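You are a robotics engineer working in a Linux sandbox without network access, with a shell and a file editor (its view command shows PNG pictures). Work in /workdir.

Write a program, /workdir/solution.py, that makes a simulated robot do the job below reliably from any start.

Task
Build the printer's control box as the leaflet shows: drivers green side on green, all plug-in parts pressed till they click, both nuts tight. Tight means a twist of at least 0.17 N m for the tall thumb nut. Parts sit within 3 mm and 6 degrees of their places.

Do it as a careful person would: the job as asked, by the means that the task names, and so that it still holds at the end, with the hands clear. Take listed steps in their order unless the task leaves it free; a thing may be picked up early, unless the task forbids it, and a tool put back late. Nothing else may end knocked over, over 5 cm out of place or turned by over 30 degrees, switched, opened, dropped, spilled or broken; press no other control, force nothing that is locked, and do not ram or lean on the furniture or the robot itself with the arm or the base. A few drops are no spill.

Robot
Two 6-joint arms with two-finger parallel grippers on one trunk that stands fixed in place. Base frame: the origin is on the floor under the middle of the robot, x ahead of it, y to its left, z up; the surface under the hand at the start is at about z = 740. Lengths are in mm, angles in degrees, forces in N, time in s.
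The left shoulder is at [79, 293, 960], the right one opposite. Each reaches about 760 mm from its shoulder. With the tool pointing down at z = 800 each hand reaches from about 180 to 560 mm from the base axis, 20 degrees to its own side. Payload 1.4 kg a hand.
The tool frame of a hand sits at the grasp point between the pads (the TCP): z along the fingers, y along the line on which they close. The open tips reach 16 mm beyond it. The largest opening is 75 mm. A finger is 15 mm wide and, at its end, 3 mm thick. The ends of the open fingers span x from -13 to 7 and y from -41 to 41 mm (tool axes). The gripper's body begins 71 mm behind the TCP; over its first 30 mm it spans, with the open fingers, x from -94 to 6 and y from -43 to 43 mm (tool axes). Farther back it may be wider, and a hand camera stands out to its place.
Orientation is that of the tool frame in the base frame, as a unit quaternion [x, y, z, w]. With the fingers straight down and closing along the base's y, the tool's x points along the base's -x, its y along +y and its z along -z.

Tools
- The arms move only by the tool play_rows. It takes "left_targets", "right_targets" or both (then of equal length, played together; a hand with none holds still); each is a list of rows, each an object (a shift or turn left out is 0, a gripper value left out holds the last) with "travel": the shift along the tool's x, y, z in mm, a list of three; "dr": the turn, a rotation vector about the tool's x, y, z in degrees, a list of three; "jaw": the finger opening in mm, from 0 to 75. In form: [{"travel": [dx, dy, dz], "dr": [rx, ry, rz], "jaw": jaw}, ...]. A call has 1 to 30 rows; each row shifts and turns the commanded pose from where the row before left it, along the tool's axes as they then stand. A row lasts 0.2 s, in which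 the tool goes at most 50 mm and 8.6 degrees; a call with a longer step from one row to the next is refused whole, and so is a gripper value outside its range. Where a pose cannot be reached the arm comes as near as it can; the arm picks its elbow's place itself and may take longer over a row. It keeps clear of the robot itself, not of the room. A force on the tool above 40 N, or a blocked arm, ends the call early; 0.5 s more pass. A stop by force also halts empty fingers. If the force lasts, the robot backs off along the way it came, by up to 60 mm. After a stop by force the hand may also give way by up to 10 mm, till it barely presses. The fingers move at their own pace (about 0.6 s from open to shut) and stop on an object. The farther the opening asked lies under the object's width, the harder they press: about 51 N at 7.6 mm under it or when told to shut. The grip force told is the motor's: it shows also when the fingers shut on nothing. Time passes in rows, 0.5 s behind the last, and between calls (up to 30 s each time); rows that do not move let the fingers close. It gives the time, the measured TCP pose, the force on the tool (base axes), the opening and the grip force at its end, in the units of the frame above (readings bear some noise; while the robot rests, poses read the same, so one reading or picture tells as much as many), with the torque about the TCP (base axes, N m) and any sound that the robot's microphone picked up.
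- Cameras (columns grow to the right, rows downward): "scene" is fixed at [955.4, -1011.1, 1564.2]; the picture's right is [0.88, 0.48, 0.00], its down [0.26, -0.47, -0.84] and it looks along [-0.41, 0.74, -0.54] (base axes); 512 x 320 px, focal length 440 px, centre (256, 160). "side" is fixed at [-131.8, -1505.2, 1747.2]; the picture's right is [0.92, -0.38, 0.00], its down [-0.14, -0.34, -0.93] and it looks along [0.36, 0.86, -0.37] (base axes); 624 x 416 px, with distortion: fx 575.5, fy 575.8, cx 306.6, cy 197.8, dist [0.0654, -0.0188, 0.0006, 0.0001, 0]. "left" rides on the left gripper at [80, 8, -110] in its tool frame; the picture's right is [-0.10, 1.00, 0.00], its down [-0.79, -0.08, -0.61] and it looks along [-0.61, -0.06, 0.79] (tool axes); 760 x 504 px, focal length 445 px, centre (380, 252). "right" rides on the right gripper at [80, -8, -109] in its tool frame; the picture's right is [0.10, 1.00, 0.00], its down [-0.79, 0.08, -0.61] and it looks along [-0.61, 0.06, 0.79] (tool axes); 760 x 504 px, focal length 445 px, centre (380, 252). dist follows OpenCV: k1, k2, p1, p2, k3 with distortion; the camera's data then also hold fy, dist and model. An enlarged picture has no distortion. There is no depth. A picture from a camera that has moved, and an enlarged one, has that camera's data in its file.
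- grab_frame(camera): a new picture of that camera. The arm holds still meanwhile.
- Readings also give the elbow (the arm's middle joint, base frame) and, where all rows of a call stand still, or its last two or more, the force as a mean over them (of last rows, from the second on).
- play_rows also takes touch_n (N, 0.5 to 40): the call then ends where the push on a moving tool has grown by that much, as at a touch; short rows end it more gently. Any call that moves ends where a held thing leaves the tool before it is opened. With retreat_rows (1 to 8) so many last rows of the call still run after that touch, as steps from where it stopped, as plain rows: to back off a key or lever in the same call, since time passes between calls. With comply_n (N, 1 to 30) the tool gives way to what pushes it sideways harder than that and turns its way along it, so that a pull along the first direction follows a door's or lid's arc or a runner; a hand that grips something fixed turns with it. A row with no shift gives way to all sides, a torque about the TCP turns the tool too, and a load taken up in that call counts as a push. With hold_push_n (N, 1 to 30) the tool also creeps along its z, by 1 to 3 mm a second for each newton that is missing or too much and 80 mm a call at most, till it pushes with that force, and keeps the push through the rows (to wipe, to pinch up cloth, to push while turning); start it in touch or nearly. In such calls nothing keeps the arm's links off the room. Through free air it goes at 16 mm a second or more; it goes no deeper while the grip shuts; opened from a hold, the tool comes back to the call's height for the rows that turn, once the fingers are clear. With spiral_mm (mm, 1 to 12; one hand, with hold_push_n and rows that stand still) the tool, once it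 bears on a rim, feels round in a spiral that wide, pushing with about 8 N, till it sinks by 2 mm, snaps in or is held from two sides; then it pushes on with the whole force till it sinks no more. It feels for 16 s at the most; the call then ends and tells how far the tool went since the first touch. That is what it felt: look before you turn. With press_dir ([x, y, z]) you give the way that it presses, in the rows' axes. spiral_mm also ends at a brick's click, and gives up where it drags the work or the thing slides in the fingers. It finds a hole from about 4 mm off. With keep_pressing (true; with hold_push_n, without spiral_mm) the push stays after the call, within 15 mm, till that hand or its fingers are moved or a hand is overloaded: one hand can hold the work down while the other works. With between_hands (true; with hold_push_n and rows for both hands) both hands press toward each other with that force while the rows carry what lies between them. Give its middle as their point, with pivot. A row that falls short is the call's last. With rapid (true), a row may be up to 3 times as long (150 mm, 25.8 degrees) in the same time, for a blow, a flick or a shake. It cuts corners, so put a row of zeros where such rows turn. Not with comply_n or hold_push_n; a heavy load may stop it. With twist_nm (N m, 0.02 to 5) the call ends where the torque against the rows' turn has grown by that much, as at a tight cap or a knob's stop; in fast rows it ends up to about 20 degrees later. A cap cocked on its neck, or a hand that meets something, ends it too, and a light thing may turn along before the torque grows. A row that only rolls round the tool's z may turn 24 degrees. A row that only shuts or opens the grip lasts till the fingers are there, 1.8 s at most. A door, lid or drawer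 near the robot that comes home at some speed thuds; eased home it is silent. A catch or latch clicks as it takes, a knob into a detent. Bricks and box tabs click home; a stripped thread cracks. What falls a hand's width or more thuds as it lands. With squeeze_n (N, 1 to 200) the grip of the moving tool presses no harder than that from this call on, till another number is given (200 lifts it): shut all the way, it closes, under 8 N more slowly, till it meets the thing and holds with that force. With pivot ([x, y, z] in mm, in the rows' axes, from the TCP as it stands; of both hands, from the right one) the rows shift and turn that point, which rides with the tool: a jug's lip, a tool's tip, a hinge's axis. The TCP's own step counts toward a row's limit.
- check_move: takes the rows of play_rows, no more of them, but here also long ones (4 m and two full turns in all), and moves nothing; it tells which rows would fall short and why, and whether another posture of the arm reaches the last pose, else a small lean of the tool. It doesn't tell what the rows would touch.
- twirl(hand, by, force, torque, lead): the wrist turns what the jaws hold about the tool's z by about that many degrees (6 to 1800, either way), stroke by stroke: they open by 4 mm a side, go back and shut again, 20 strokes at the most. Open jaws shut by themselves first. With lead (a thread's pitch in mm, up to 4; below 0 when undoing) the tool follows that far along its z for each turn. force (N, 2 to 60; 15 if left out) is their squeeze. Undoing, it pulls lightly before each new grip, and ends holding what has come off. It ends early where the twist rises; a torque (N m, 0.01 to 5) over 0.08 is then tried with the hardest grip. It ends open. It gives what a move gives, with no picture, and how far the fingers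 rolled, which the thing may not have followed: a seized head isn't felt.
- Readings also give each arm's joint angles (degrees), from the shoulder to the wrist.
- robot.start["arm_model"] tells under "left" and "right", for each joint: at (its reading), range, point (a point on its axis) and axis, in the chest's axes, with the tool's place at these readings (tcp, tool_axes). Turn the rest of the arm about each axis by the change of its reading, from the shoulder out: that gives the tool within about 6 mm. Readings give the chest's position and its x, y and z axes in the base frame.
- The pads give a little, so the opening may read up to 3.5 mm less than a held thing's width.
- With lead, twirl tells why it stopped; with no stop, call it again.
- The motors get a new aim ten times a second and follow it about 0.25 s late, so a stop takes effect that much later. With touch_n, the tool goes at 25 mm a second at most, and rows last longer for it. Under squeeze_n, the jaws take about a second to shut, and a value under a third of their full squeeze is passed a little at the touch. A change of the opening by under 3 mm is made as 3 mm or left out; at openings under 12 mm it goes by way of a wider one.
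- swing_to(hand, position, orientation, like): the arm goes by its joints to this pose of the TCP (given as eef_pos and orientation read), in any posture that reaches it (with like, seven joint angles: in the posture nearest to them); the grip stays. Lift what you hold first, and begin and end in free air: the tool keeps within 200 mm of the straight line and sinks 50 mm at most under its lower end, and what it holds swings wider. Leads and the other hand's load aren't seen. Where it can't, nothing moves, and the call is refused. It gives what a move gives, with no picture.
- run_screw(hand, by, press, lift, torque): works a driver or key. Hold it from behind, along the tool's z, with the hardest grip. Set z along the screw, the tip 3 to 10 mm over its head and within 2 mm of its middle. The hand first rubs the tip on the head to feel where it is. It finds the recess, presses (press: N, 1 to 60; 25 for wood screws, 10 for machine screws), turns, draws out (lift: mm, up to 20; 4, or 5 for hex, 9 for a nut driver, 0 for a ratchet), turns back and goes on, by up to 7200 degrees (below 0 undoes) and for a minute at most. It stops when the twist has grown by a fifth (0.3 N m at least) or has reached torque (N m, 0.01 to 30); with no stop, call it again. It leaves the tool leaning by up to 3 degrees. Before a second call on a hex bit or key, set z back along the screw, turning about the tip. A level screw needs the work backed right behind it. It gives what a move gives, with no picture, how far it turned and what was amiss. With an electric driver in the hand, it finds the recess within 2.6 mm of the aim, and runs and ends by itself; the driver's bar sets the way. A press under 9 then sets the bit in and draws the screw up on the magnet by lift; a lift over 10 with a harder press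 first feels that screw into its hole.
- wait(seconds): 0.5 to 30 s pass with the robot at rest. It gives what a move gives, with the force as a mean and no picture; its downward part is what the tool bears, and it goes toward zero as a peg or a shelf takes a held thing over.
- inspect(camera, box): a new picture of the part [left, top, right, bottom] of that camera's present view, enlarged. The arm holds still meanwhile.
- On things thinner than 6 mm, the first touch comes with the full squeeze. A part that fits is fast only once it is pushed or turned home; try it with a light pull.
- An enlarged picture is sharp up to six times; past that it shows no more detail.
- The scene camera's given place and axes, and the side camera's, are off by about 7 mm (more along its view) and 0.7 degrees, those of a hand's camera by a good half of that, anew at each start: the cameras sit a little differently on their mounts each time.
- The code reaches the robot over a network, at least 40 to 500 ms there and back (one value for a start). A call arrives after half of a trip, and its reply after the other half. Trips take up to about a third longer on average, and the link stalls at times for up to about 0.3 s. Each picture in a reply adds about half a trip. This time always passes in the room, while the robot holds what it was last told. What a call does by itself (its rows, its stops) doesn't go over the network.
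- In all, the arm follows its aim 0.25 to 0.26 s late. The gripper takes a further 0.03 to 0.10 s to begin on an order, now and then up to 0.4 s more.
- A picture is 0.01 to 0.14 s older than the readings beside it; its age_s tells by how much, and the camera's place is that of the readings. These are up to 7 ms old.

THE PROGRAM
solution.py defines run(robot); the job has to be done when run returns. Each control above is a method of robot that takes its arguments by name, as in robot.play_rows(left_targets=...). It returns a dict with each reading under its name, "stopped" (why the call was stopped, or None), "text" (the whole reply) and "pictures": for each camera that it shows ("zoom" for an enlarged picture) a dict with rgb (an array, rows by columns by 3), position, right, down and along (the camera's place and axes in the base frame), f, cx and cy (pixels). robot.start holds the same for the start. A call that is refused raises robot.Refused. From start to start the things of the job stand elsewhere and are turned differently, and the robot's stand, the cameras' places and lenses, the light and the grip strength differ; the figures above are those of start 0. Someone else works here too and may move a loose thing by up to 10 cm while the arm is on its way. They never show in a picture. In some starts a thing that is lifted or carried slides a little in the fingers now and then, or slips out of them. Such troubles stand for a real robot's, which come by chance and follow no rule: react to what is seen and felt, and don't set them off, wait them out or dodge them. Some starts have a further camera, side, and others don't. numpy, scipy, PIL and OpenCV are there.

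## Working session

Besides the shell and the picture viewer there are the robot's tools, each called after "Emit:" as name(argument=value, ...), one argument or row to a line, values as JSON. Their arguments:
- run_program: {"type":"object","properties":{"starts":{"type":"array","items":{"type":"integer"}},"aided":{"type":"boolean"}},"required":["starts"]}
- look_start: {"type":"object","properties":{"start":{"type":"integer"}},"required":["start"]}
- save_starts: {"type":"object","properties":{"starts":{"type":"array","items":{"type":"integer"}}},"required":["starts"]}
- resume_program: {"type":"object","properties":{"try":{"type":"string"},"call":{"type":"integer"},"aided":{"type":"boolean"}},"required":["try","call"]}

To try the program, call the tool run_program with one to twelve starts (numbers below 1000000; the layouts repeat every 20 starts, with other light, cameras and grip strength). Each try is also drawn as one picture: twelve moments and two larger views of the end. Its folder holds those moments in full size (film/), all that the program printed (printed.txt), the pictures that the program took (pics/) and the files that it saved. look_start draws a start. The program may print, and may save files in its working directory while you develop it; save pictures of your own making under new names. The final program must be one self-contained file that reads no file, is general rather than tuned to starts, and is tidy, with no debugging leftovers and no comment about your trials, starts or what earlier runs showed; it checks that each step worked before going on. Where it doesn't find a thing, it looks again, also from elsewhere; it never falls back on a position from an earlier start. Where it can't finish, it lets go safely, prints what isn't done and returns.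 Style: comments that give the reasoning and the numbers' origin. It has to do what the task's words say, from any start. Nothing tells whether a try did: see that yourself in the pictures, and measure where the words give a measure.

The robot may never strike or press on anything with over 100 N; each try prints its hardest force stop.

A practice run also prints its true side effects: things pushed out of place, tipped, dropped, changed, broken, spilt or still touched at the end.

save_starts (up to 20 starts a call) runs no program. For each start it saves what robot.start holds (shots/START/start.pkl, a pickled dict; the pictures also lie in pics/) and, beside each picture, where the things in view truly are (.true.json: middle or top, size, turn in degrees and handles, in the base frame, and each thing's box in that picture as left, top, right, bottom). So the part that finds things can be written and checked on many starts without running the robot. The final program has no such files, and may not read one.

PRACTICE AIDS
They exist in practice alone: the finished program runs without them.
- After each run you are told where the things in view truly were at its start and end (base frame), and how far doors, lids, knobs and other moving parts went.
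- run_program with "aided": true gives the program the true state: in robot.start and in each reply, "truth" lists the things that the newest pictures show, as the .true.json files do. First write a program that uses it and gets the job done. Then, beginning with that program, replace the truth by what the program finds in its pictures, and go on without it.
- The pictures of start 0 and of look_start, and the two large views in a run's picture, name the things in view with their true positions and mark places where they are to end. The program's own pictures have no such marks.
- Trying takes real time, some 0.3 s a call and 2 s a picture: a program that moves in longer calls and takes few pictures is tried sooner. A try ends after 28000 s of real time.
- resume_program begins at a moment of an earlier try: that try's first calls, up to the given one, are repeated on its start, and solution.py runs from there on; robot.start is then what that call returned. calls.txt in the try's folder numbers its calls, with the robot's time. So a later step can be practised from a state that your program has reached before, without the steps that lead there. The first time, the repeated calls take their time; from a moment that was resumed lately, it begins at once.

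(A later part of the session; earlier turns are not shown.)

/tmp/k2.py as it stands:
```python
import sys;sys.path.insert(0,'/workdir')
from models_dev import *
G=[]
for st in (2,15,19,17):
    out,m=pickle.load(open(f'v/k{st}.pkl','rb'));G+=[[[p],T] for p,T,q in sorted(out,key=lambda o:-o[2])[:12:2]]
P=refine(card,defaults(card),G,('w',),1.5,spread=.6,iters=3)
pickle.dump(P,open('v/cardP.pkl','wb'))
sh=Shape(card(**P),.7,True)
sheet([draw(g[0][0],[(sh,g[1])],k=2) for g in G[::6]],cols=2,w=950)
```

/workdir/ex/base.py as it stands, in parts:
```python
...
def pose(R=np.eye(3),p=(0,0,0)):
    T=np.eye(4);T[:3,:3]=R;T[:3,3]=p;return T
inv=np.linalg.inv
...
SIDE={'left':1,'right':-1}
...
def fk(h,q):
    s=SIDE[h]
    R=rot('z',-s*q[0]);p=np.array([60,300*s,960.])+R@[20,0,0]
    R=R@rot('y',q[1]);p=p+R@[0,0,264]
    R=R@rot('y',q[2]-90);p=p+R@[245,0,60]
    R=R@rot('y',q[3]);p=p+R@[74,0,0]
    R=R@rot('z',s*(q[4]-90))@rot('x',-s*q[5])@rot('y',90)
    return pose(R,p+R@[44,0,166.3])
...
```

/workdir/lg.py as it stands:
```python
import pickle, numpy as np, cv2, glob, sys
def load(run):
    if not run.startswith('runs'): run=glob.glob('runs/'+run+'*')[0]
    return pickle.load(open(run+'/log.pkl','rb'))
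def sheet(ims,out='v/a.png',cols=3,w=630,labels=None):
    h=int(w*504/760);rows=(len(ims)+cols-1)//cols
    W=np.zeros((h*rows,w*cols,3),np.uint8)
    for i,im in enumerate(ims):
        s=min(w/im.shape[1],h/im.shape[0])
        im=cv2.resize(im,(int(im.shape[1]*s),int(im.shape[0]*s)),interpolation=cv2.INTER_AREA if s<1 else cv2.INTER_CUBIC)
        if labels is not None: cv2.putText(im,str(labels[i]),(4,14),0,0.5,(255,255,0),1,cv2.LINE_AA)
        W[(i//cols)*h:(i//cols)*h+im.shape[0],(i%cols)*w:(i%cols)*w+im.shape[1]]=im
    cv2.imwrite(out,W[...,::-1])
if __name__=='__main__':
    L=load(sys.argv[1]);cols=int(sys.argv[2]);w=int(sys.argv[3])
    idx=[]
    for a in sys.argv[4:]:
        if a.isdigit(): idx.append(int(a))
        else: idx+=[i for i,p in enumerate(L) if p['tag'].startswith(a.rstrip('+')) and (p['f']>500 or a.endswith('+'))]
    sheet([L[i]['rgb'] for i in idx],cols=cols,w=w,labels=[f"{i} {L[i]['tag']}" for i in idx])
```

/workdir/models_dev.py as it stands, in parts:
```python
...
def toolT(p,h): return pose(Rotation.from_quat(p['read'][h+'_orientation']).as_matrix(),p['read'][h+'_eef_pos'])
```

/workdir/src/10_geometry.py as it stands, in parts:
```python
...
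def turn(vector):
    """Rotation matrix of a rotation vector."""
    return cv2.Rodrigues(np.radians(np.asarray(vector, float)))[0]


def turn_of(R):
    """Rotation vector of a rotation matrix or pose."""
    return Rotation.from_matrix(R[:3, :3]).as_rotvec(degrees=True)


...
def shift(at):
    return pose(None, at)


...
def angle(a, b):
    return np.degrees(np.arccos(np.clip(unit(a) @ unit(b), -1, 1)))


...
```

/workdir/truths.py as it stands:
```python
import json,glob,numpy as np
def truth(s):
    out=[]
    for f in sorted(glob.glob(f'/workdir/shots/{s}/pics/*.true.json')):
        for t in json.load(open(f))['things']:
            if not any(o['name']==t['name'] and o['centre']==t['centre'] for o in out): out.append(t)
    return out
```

View /workdir/v/a.png

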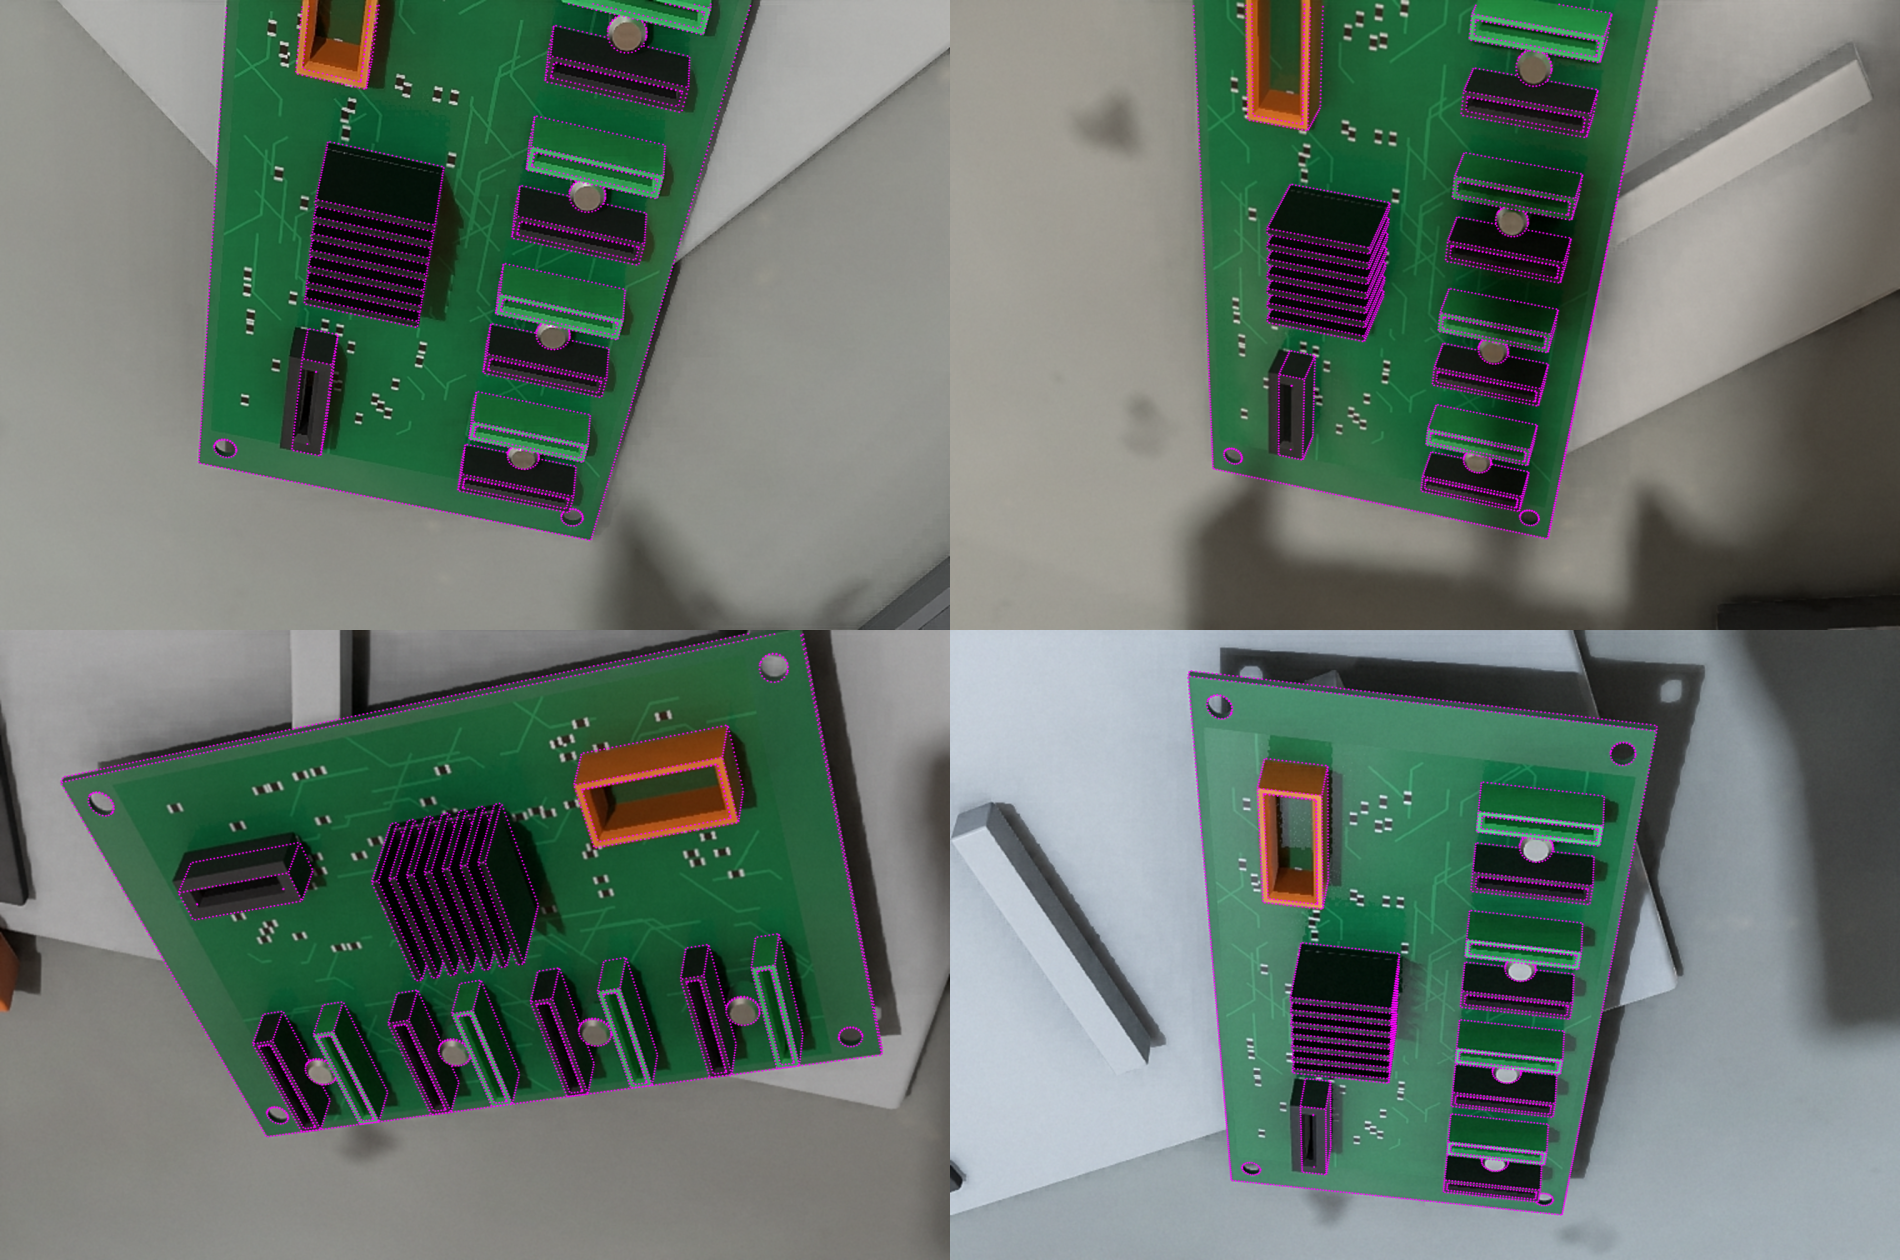

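```bash
cd /workdir && export OMP_NUM_THREADS=1; sed -i 's/P=refine(card,defaults(card),G,(.w.,),1.5,spread=.6,iters=3)/P=pickle.load(open("v\/cardP.pkl","rb"));P.update(fy=-18,fl=7.2,fml=2.8);P=refine(card,P,G,("w",),1.5,spread=.25,iters=2)/' /tmp/k2.py; python /tmp/k2.py &
cat > /tmp/k3.py <<'E'
import sys;sys.path.insert(0,'/workdir')
from models_dev import *
import importlib.util
sp=importlib.util.spec_from_file_location('b','/workdir/ex/base.py');b=importlib.util.module_from_spec(sp);sp.loader.exec_module(b)
for st in (2,15,19,17):
    out,m=pickle.load(open(f'v/k{st}.pkl','rb'));out=[o for o in out if o[2]>.48]
    t=[t for p,_,_ in out for t in p['truth'] if t['name']=='controller card'][0]
    Q=[np.delete(p['read'][p['cam']+'_joint angles'],2) for p,_,_ in out]
    print(st,'fk vs eef',np.abs([ (inv(b.fk(p['cam'],q))@toolT(p,p['cam']))[:3,3] for (p,_,_),q in zip(out,Q)]).max(0))
    for mode in ('base','tool','both','sag'):
        def res(x):
            W=pose(turn(x[:3])@turn([0,0,t['yaw']]),t['centre']+x[3:6])@shift([0,0,-7.2]);r=[]
            for (p,T,_),q in zip(out,Q):
                h=p['cam'];k=6+15*(h=='right');y=x[k:k+15];qq=q+y[:6]
                if mode=='sag':
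                    F=b.fk(h,q);wz=F[:3,3]-F[:3,:3]@[44,0,100]-[60,300*b.SIDE[h],0];rr=np.hypot(*wz[:2])/400
                    e=.264*np.sin(np.radians(q[1]))/.4;qq=qq+np.r_[0,y[12]*(rr+.3*e),y[13]*(rr-e),y[14]*np.cos(np.radians(q[1]+q[2]+q[3]-90)),0,0]
                A=b.fk(h,qq)
                if mode in('base','both','sag'):A=shift(y[6:9])@A
                if mode in('tool','both'):A=A@shift(y[9:12])
                d=inv(A)@W@inv(T)@m[h];r+=list(d[:3,3])+list(turn_of(d)*3)
            return np.r_[r,x[3:6]*30,x[2]*5,(angle(W[:3,2],Z)-t['tilt'])*5,x[6:]*.05]
        r=least_squares(res,np.r_[1,1,np.zeros(34)],loss='soft_l1');E=r.fun[:6*len(out)].reshape(-1,6)/[1,1,1,3,3,3]
        print('  ',mode,np.sqrt((E**2).mean(0)),'L',r.x[6:21].round(1),'R',r.x[21:].round(1))
E
python /tmp/k3.py; wait
```

```text
quality [0.66 0.65 0.62 0.63 0.61 0.62 0.64 0.6  0.6  0.6  0.61 0.59 0.63 0.6  0.61 0.61 0.59 0.57 0.66 0.67 0.66 0.65 0.64 0.65]
l=79.90, t=1.59, px=27.99, row=6.34, sy=21.96, sw=4.18, sl=21.99, sh=8.46, mw=2.48, ml=20.48, hw=20.11, hl=19.68, hy=-12.00, hh=15.87, fin=1.24, tx=-38.02, ty=-21.97, tw=24.20, tl=11.19, th=8.59, tmw=22.20, tml=9.21, fx=38.05, fy=-17.85, fw=21.29, fl=7.53, fh=8.42, fmw=16.73?, fml=3.63, cd=6.10, ch=5.24, hx=59.00, hyy=34.95, hd=4.41
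2 fk vs eef [0.53 0.56 0.47]
   base [1.8  1.24 1.6  0.15 0.17 0.14] L [-0.2  0.4  0.6  1.5 -2.2 -4.4 11.   3.6  5.2 -0.  -0.   0.  -0.   0.  -0. ] R [ -0.1   1.1   0.   -6.1   0.4  -1.5 -23.9   1.6  12.5   0.    0.    0.    0.    0.    0. ]
   tool [2.43 2.01 3.31 0.18 0.17 0.15] L [-2.   1.4 -1.2  2.2 -2.9 -4.  -0.   0.   0.  -2.1 -2.4 -3.7  0.  -0.   0. ] R [  1.8  -0.4   1.2  -4.9   0.5  -1.7  -0.    0.   -0.    0.4  -1.5 -12.9   0.    0.    0. ]
   both [1.7  1.11 1.68 0.15 0.17 0.15] L [-0.1  0.6  0.3  1.6 -2.2 -4.4 11.8  4.   4.8  0.7 -0.2 -0.6 -0.  -0.   0. ] R [ -0.2   1.    0.1  -6.1   0.4  -1.5 -22.7   3.2  11.8   0.9  -0.4  -1.6   0.    0.    0. ]
   sag [1.8  1.21 1.56 0.16 0.17 0.14] L [-0.2  0.2  2.1  1.6 -2.2 -4.4 11.3  3.2  3.   0.   0.   0.  -0.  -2.3  1.1] R [ -0.1   0.9  -0.4  -6.    0.4  -1.5 -24.2   1.6  11.4  -0.    0.    0.    0.1   0.3   0.4]
15 fk vs eef [0.5  0.51 0.61]
   base [0.8  0.68 0.43 0.2  0.21 0.13] L [-0.4  1.1  0.6  0.4 -0.4  1.6  5.3  2.2  9.5  0.  -0.   0.  -0.  -0.  -0. ] R [  0.2   0.8   0.3  -4.8   0.9  -2.1 -16.6   2.5  10.1   0.    0.    0.    0.    0.    0. ]
   tool [1.16 1.06 2.04 0.31 0.26 0.17] L [-1.1  0.7 -0.   1.  -0.6  1.8  0.  -0.   0.  -0.8 -0.1 -2.9 -0.  -0.   0. ] R [ 2.1 -1.6  2.4 -4.2  1.5 -1.1  0.  -0.  -0.   0.7 -0.3 -3.9  0.   0.   0. ]
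   both [0.7  0.56 0.38 0.19 0.21 0.13] L [-0.4  1.   0.5  0.7 -0.4  1.6  6.2  0.9  5.7 -0.1  0.1 -2.7 -0.   0.  -0. ] R [  0.2   0.9   0.4  -5.    0.9  -2.  -16.3   2.5  11.1   0.7  -0.4   0.4   0.    0.    0. ]
   sag [0.77 0.63 0.39 0.2  0.21 0.14] L [-0.4  1.9  0.4  0.4 -0.4  1.6  4.7  2.8 10.2  0.  -0.  -0.  -0.4 -0.1  0.4] R [  0.2   0.9   0.7  -4.6   0.9  -2.1 -16.7   2.3   8.8  -0.    0.    0.   -0.1  -1.    0.9]
19 fk vs eef [0.45 0.55 0.61]
   base [1.35 2.44 1.19 0.16 0.2  0.18] L [ 0.7  0.7  0.2  2.   2.1 -0.7  9.2  0.1  5.3 -0.   0.  -0.   0.   0.  -0. ] R [  0.3   0.8   1.1  -7.5  -0.1   2.5 -24.1  -6.4  14.3   0.    0.    0.    0.    0.    0. ]
   tool [3.24 2.9  3.13 0.22 0.21 0.2 ] L [-0.1  1.7 -1.8  2.7  1.6 -0.5 -0.  -0.   0.  -1.4  2.3 -2.3  0.   0.  -0. ] R [  1.1  -2.5   5.2  -7.6   0.2   2.4  -0.    0.    0.    1.    1.5 -13.8   0.    0.    0. ]
   both [1.26 1.97 1.22 0.16 0.2  0.18] L [ 0.6  0.2  1.   1.6  2.1 -0.7 12.3 -3.5  6.8  2.6 -0.4 -0.5 -0.   0.  -0. ] R [  0.2   0.8   1.   -7.2  -0.2   2.4 -23.3  -4.8  12.6   0.6  -1.   -1.3   0.    0.    0. ]
   sag [1.27 2.4  1.1  0.17 0.2  0.17] L [ 0.8  2.3 -4.3  2.1  2.3 -0.6  7.4  2.3  7.4 -0.  -0.   0.  -0.7  4.8 -0.5] R [  0.3   0.1  -1.3  -7.2  -0.1   2.4 -24.8  -6.5  12.8   0.   -0.   -0.    0.6   2.9  -0.2]
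17 fk vs eef [0.62 0.52 0.53]
   base [1.12 1.63 0.62 0.15 0.19 0.17] L [-0.3  1.  -0.3  5.  -1.4 -1.8 20.1  4.2  2.3  0.  -0.  -0.   0.  -0.  -0. ] R [-0.3  0.1  0.8 -0.8  0.6 -3.2  1.1  4.7  5.7  0.   0.   0.   0.   0.   0. ]
   tool [1.6  1.46 0.99 0.21 0.21 0.19] L [-1.7  2.1 -2.5  5.4 -1.1 -2.5  0.   0.   0.  -2.   1.2  1.8 -0.   0.   0. ] R [ 0.4 -0.3  0.5 -0.8  0.9 -3.4  0.   0.  -0.   0.4 -0.4 -0.8  0.   0.   0. ]
   both [0.91 1.44 0.61 0.15 0.19 0.17] L [-0.2  1.2  0.2  4.3 -1.5 -1.7 20.8  5.9 11.8  2.2 -1.2  5.3 -0.  -0.   0. ] R [-0.3  0.1  0.6 -0.5  0.6 -3.2  1.7  5.5  3.1  0.1 -0.4 -2.1  0.   0.   0. ]
   sag [1.09 1.63 0.59 0.16 0.19 0.17] L [-0.3  0.3 -0.1  5.1 -1.5 -1.8 20.8  3.8  1.   0.   0.  -0.   0.3 -0.1  0.2] R [-0.3  0.1 -0.4 -0.7  0.6 -3.2  0.5  4.5  5.5 -0.  -0.   0.   0.1  1.2  0.3]
```

```bash
cd /workdir && python - <<'E'
from truths import *
for s in range(20):
    T=truth(s);g=lambda n:[t for t in T if t['name']==n]
    small=np.array([t['centre'][:2] for t in T if t['name'] in('motor driver','flat fuse','terminal block')])
    b=g('laundry bin')
    if b:
        d=np.maximum(np.abs(small-b[0]['centre'][:2])-np.array(b[0]['size'][:2])/2,0);print(s,b[0]['centre'],b[0]['size'],'nearest part',np.linalg.norm(d,axis=1).min().round(),[t.get('top_z') for t in g('orange t-shirt')])
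print(truth(9)[-1] if 'leaf' in truth(9)[-1]['name'] else [t for t in truth(9) if 'leaf' in t['name']])
E
python - <<'E'
import sys;sys.path.insert(0,'/workdir')
from lg import *
ims=[cv2.imread(f'/workdir/shots/{s}/pics/000_{c}.png')[...,::-1] for s,c in((1,'right'),(4,'right'),(5,'right'),(12,'left'),(13,'right'),(16,'left'),(9,'left'),(10,'scene'),(18,'right'))]
sheet(ims,cols=3,w=630)
E
```

```text
1 [670.0, -475.0, 782.0] [280.0, 230.0, 85.0] nearest part 32.0 [855.0]
2 [620.0, -425.0, 782.0] [280.0, 230.0, 85.0] nearest part 99.0 [855.0]
4 [670.0, -425.0, 782.0] [280.0, 230.0, 85.0] nearest part 115.0 [855.0]
8 [620.0, -425.0, 782.0] [280.0, 230.0, 85.0] nearest part 55.0 [855.0]
18 [670.0, -375.0, 782.0] [280.0, 230.0, 85.0] nearest part 30.0 [855.0]
[{'name': 'control box leaflet', 'centre': [733.0, 155.0, 873.0], 'size': [420.0, 193.0, 265.0], 'yaw': -86.0, 'tilt': 0, 'foot_top_z': [740.0, 1005.0], 'box': [278, 338, 535, 489]}]
```

View /workdir/v/a.png

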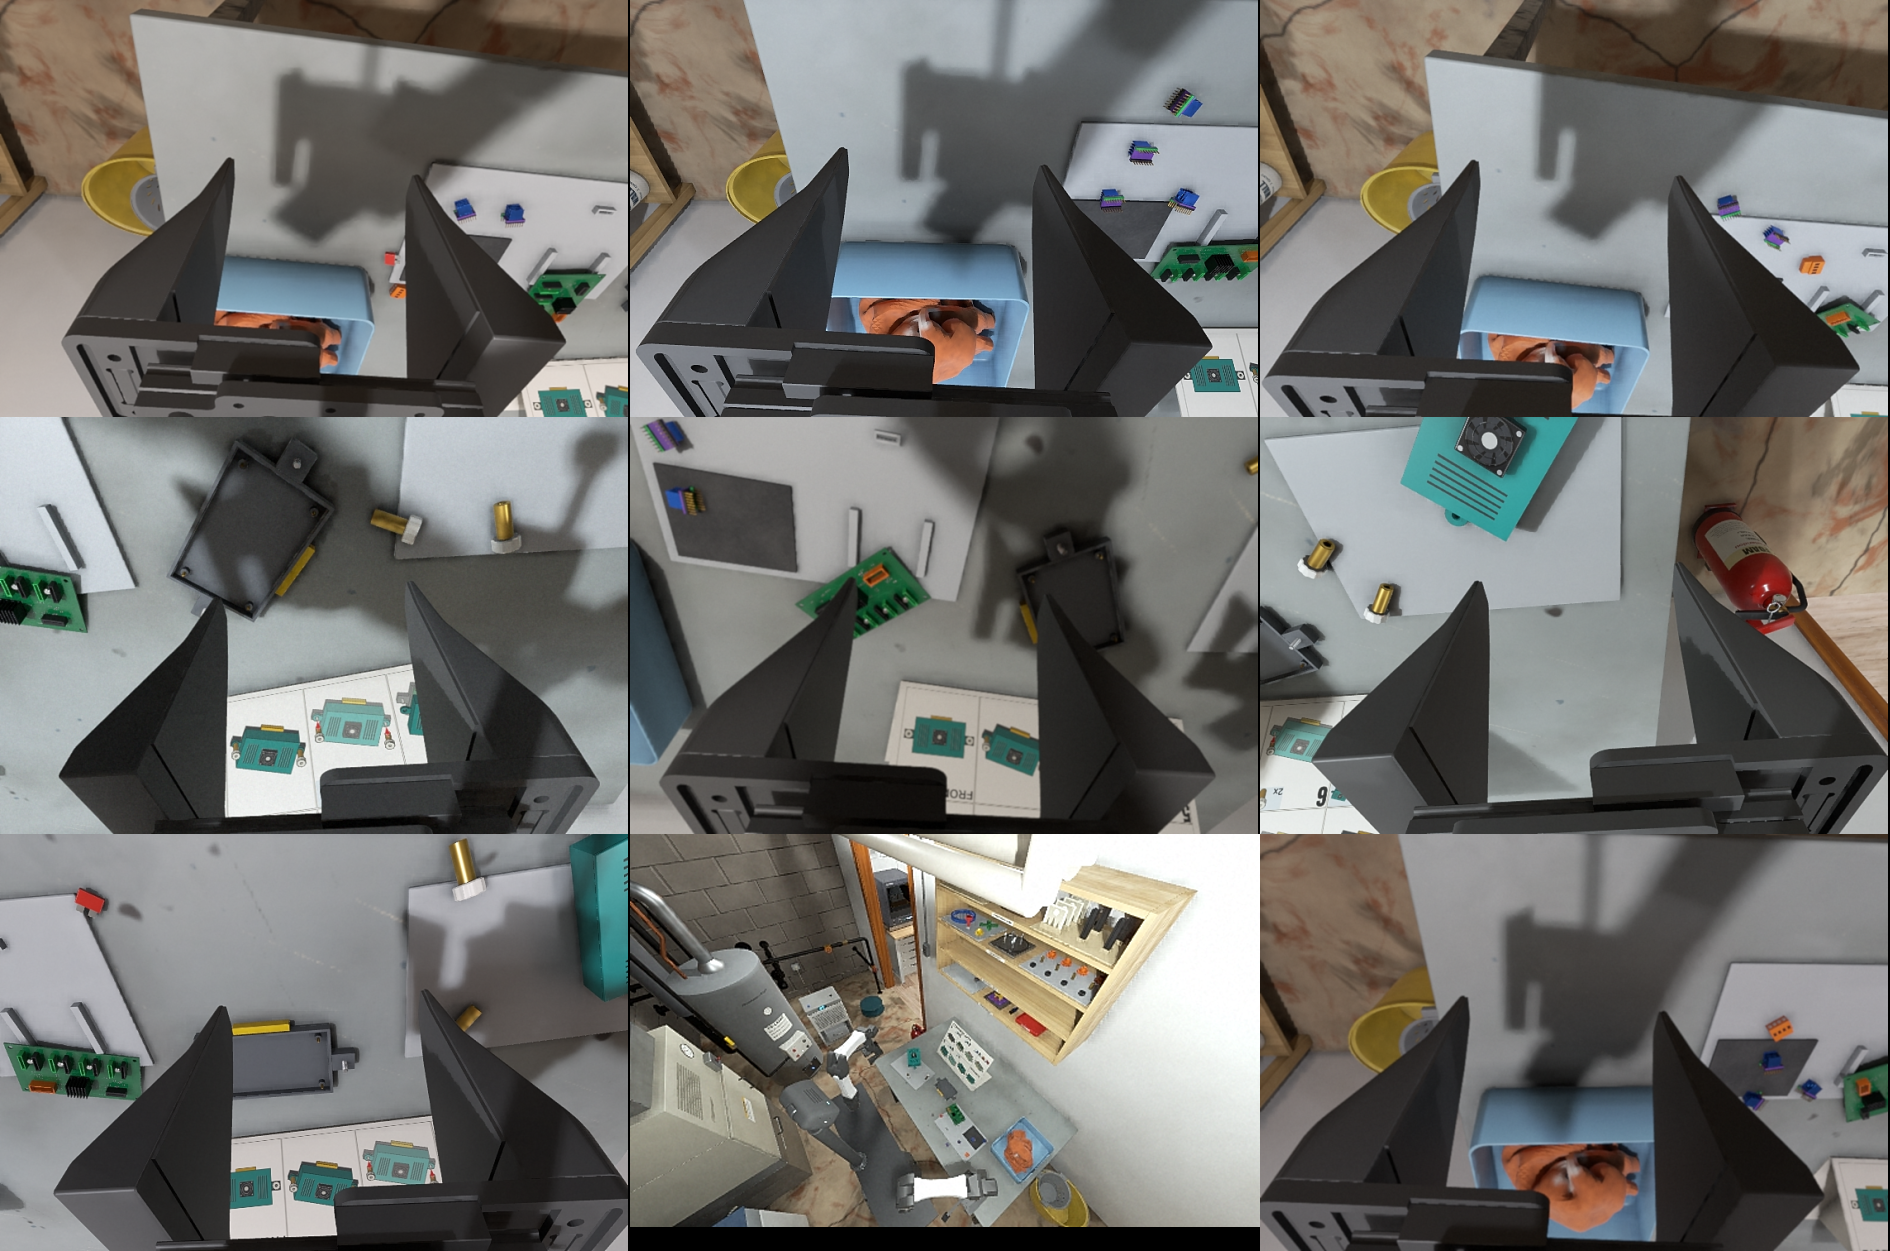

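```bash
cd /workdir && ls && ls src ex v && cat src/10_geometry.py src/30_shape.py
```

```text
all.txt
dev.py
ex
kin_test.py
lg.py
lst.py
models_dev.py
mont.py
pics
runs
shots
solution.py
src
start0
truths.py
v
ex:
base.py
t1.py
t2.py
t3.py
t4.py
t5.py

src:
10_geometry.py
30_shape.py
40_vision.py

v:
a.png
b.png
card.pkl
card2.pkl
cardP.pkl
case.pkl
case2.pkl
case3.pkl
caseT.pkl
caseT2.pkl
drv.pkl
fingers.pkl
fuse.pkl
hood.pkl
hood2.pkl
k15.pkl
k17.pkl
k19.pkl
k2.pkl
nut.pkl
scenes0.png
scenes1.png
term.pkl
import itertools

import cv2
import numpy as np
from numpy.linalg import inv, norm
from scipy.spatial import ConvexHull
from scipy.spatial.transform import Rotation


# ---------------------------------------------------------------------------
# Poses: 4 x 4 matrices, millimetres and degrees
# ---------------------------------------------------------------------------

X, Y, Z = np.eye(3)


def unit(v):
    return np.asarray(v, float) / max(norm(v), 1e-9)


def turn(vector):
    """Rotation matrix of a rotation vector."""
    return cv2.Rodrigues(np.radians(np.asarray(vector, float)))[0]


def turn_of(R):
    """Rotation vector of a rotation matrix or pose."""
    return Rotation.from_matrix(R[:3, :3]).as_rotvec(degrees=True)


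def pose(R=None, at=(0, 0, 0)):
    T = np.eye(4)
    if R is not None:
        T[:3, :3] = R[:3, :3]
    T[:3, 3] = at
    return T


def shift(at):
    return pose(None, at)


def spin(vector):
    return pose(turn(vector))


def carry(T, points):
    return np.asarray(points, float) @ T[:3, :3].T + T[:3, 3]


def angle(a, b):
    return np.degrees(np.arccos(np.clip(unit(a) @ unit(b), -1, 1)))


def align(a, b):
    """The smallest rotation that takes direction a to direction b."""
    return turn(unit(np.cross(a, b)) * angle(a, b))


def heading(v):
    return np.degrees(np.arctan2(v[1], v[0]))


def blend(A, B, share):
    """The pose that lies this share of the way from A to B."""
    return pose(A[:3, :3] @ turn(share * turn_of(inv(A) @ B)),
                A[:3, 3] + share * (B[:3, 3] - A[:3, 3]))


def gap(A, B):
    """Distance and angle between two poses."""
    return norm(A[:3, 3] - B[:3, 3]), norm(turn_of(inv(A) @ B))


# ---------------------------------------------------------------------------
# Shapes: unions of convex, coloured solids
# ---------------------------------------------------------------------------

BLUE, PURPLE, GREEN, TEAL, ORANGE, RED, GOLD, BLACK, GREY, UNKNOWN = range(10)


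def box(colour, x, y, z, bevel=0):
    """A box; each extent is (from, to), or a width that is centred on 0. A bevel stands for round edges."""
    spans = [(-e / 2, e / 2) if np.isscalar(e) else e for e in (x, y, z)]
    corners = np.array(list(itertools.product(*spans)), float)
    if bevel:
        inward = bevel * np.sign(corners.mean(0) - corners)
        corners = np.vstack([corners + inward * (1 - axis) for axis in (X, Y, Z)])
    return colour, corners


def rod(colour, x, y, *rings, sides=16):
    """An upright round solid through rings of (diameter, z)."""
    a = np.linspace(0, 2 * np.pi, sides, endpoint=False)
    return colour, np.vstack([np.c_[x + d / 2 * np.cos(a), y + d / 2 * np.sin(a), 0 * a + z]
                              for d, z in rings])


def around(middle, width):
    return middle - width / 2, middle + width / 2


class Shape:
    """Solids as half spaces (for rays and clearances) and as points on their edges (for fitting)."""

    def __init__(self, solids, step=1.0, upright=False):
        self.upright = upright
        planes, colours, self.first, marks = [], [], [], []
        for colour, corners in solids:
            hull = ConvexHull(corners)
            _, keep, face = np.unique(hull.equations.round(4) + 0.0, axis=0,
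                                      return_index=True, return_inverse=True)
            face = face.ravel() + len(planes)
            self.first.append(len(planes))
            planes += list(hull.equations[keep])
            colours += [colour] * len(keep)
            for i, k in itertools.product(range(len(face)), range(3)):
                j = hull.neighbors[i, k]
                if i < j and face[i] != face[j]:
                    a, b = corners[np.delete(hull.simplices[i], k)]
                    length = norm(b - a)
                    n = max(1, round(length / step))
                    marks += [[*(a + (b - a) * (m + 0.5) / n), *(b - a) / length,
                               face[i], face[j], min(1, length / step)] for m in range(n)]
        self.planes = np.array(planes, np.float32)
        self.colours = np.array(colours + [UNKNOWN])
        self.owner = np.searchsorted(self.first, np.arange(len(planes)), side='right') - 1
        marks = np.array(marks)
        self.points, self.tangents, self.weights = marks[:, :3], marks[:, 3:6], marks[:, 8]
        self.faces = marks[:, 6:8].astype(int)
        self.corners = np.vstack([corners for _, corners in solids])
        self.middle = (self.corners.min(0) + self.corners.max(0)) / 2
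        self.radius = norm(self.corners - self.middle, axis=1).max()

    def cast(self, origin, rays):
        """For each ray the distance (in ray lengths) to the first face and its number, -1 for none."""
        slope = self.planes[:, :3] @ np.asarray(rays, np.float32).T
        slope[slope == 0] = 1e-9
        t = -(self.planes @ np.float32([*origin, 1]))[:, None] / slope
        entry = np.where(slope < 0, t, -np.inf)
        near = np.maximum.reduceat(entry, self.first)
        far = np.minimum.reduceat(np.where(slope > 0, t, np.inf), self.first)
        near[(near > far) | (near <= 0)] = np.inf
        solid, depth = near.argmin(0), near.min(0)
        face = np.where(self.owner[:, None] == solid, entry, -np.inf).argmax(0)
        return depth, np.where(np.isfinite(depth), face, -1)

    def clearance(self, points):
        """How far each point lies outside the shape (a lower bound; below 0 inside)."""
        height = self.planes[:, :3] @ np.float32(points).T + self.planes[:, 3:]
        return np.maximum.reduceat(height, self.first).min(0)

    def edges(self, eye, pixel):
        """The edge points that show from eye: their numbers, the colours on both sides, and which
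        side is the brighter (+1 the second, -1 the first, 0 not known).

        The sides are told by two rays, 1.5 pixels (of this angle, in radians) either way. The light
        comes from above, so on an upright shape a top is brighter than a wall of the same colour.
        """
        rays = self.points - eye
        normals = self.planes[self.faces, :3]
        facing = np.einsum('nkj,nj->nk', normals, rays) < 0
        sharp = np.einsum('nj,nj->n', normals[:, 0], normals[:, 1]) < 0.6
        ids = np.flatnonzero(facing.any(1) & (sharp | ~facing.all(1)))
        rays = rays[ids]
        side = np.cross(rays, self.tangents[ids])
        side *= (1.5 * pixel * norm(rays, axis=1) / (norm(side, axis=1) + 1e-9))[:, None]
        depth, face = self.cast(eye, np.vstack([rays, rays - side, rays + side]))
        depth, face = depth.reshape(3, -1), face.reshape(3, -1)
        one, other = self.colours[face[1]], self.colours[face[2]]
        flush = (one == other) & (np.abs(self.planes[face[1]] - self.planes[face[2]]).max(1) < 0.05)
        shows = (depth[0] > 1 - 0.15 / norm(rays, axis=1)) & ~flush
        top = self.planes[face, 2] > 0.9
        brighter = (top[2] * 1 - top[1]) * (one == other) * (face[1:] >= 0).all(0) * self.upright
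        return ids[shows], one[shows], other[shows], brighter[shows]
```

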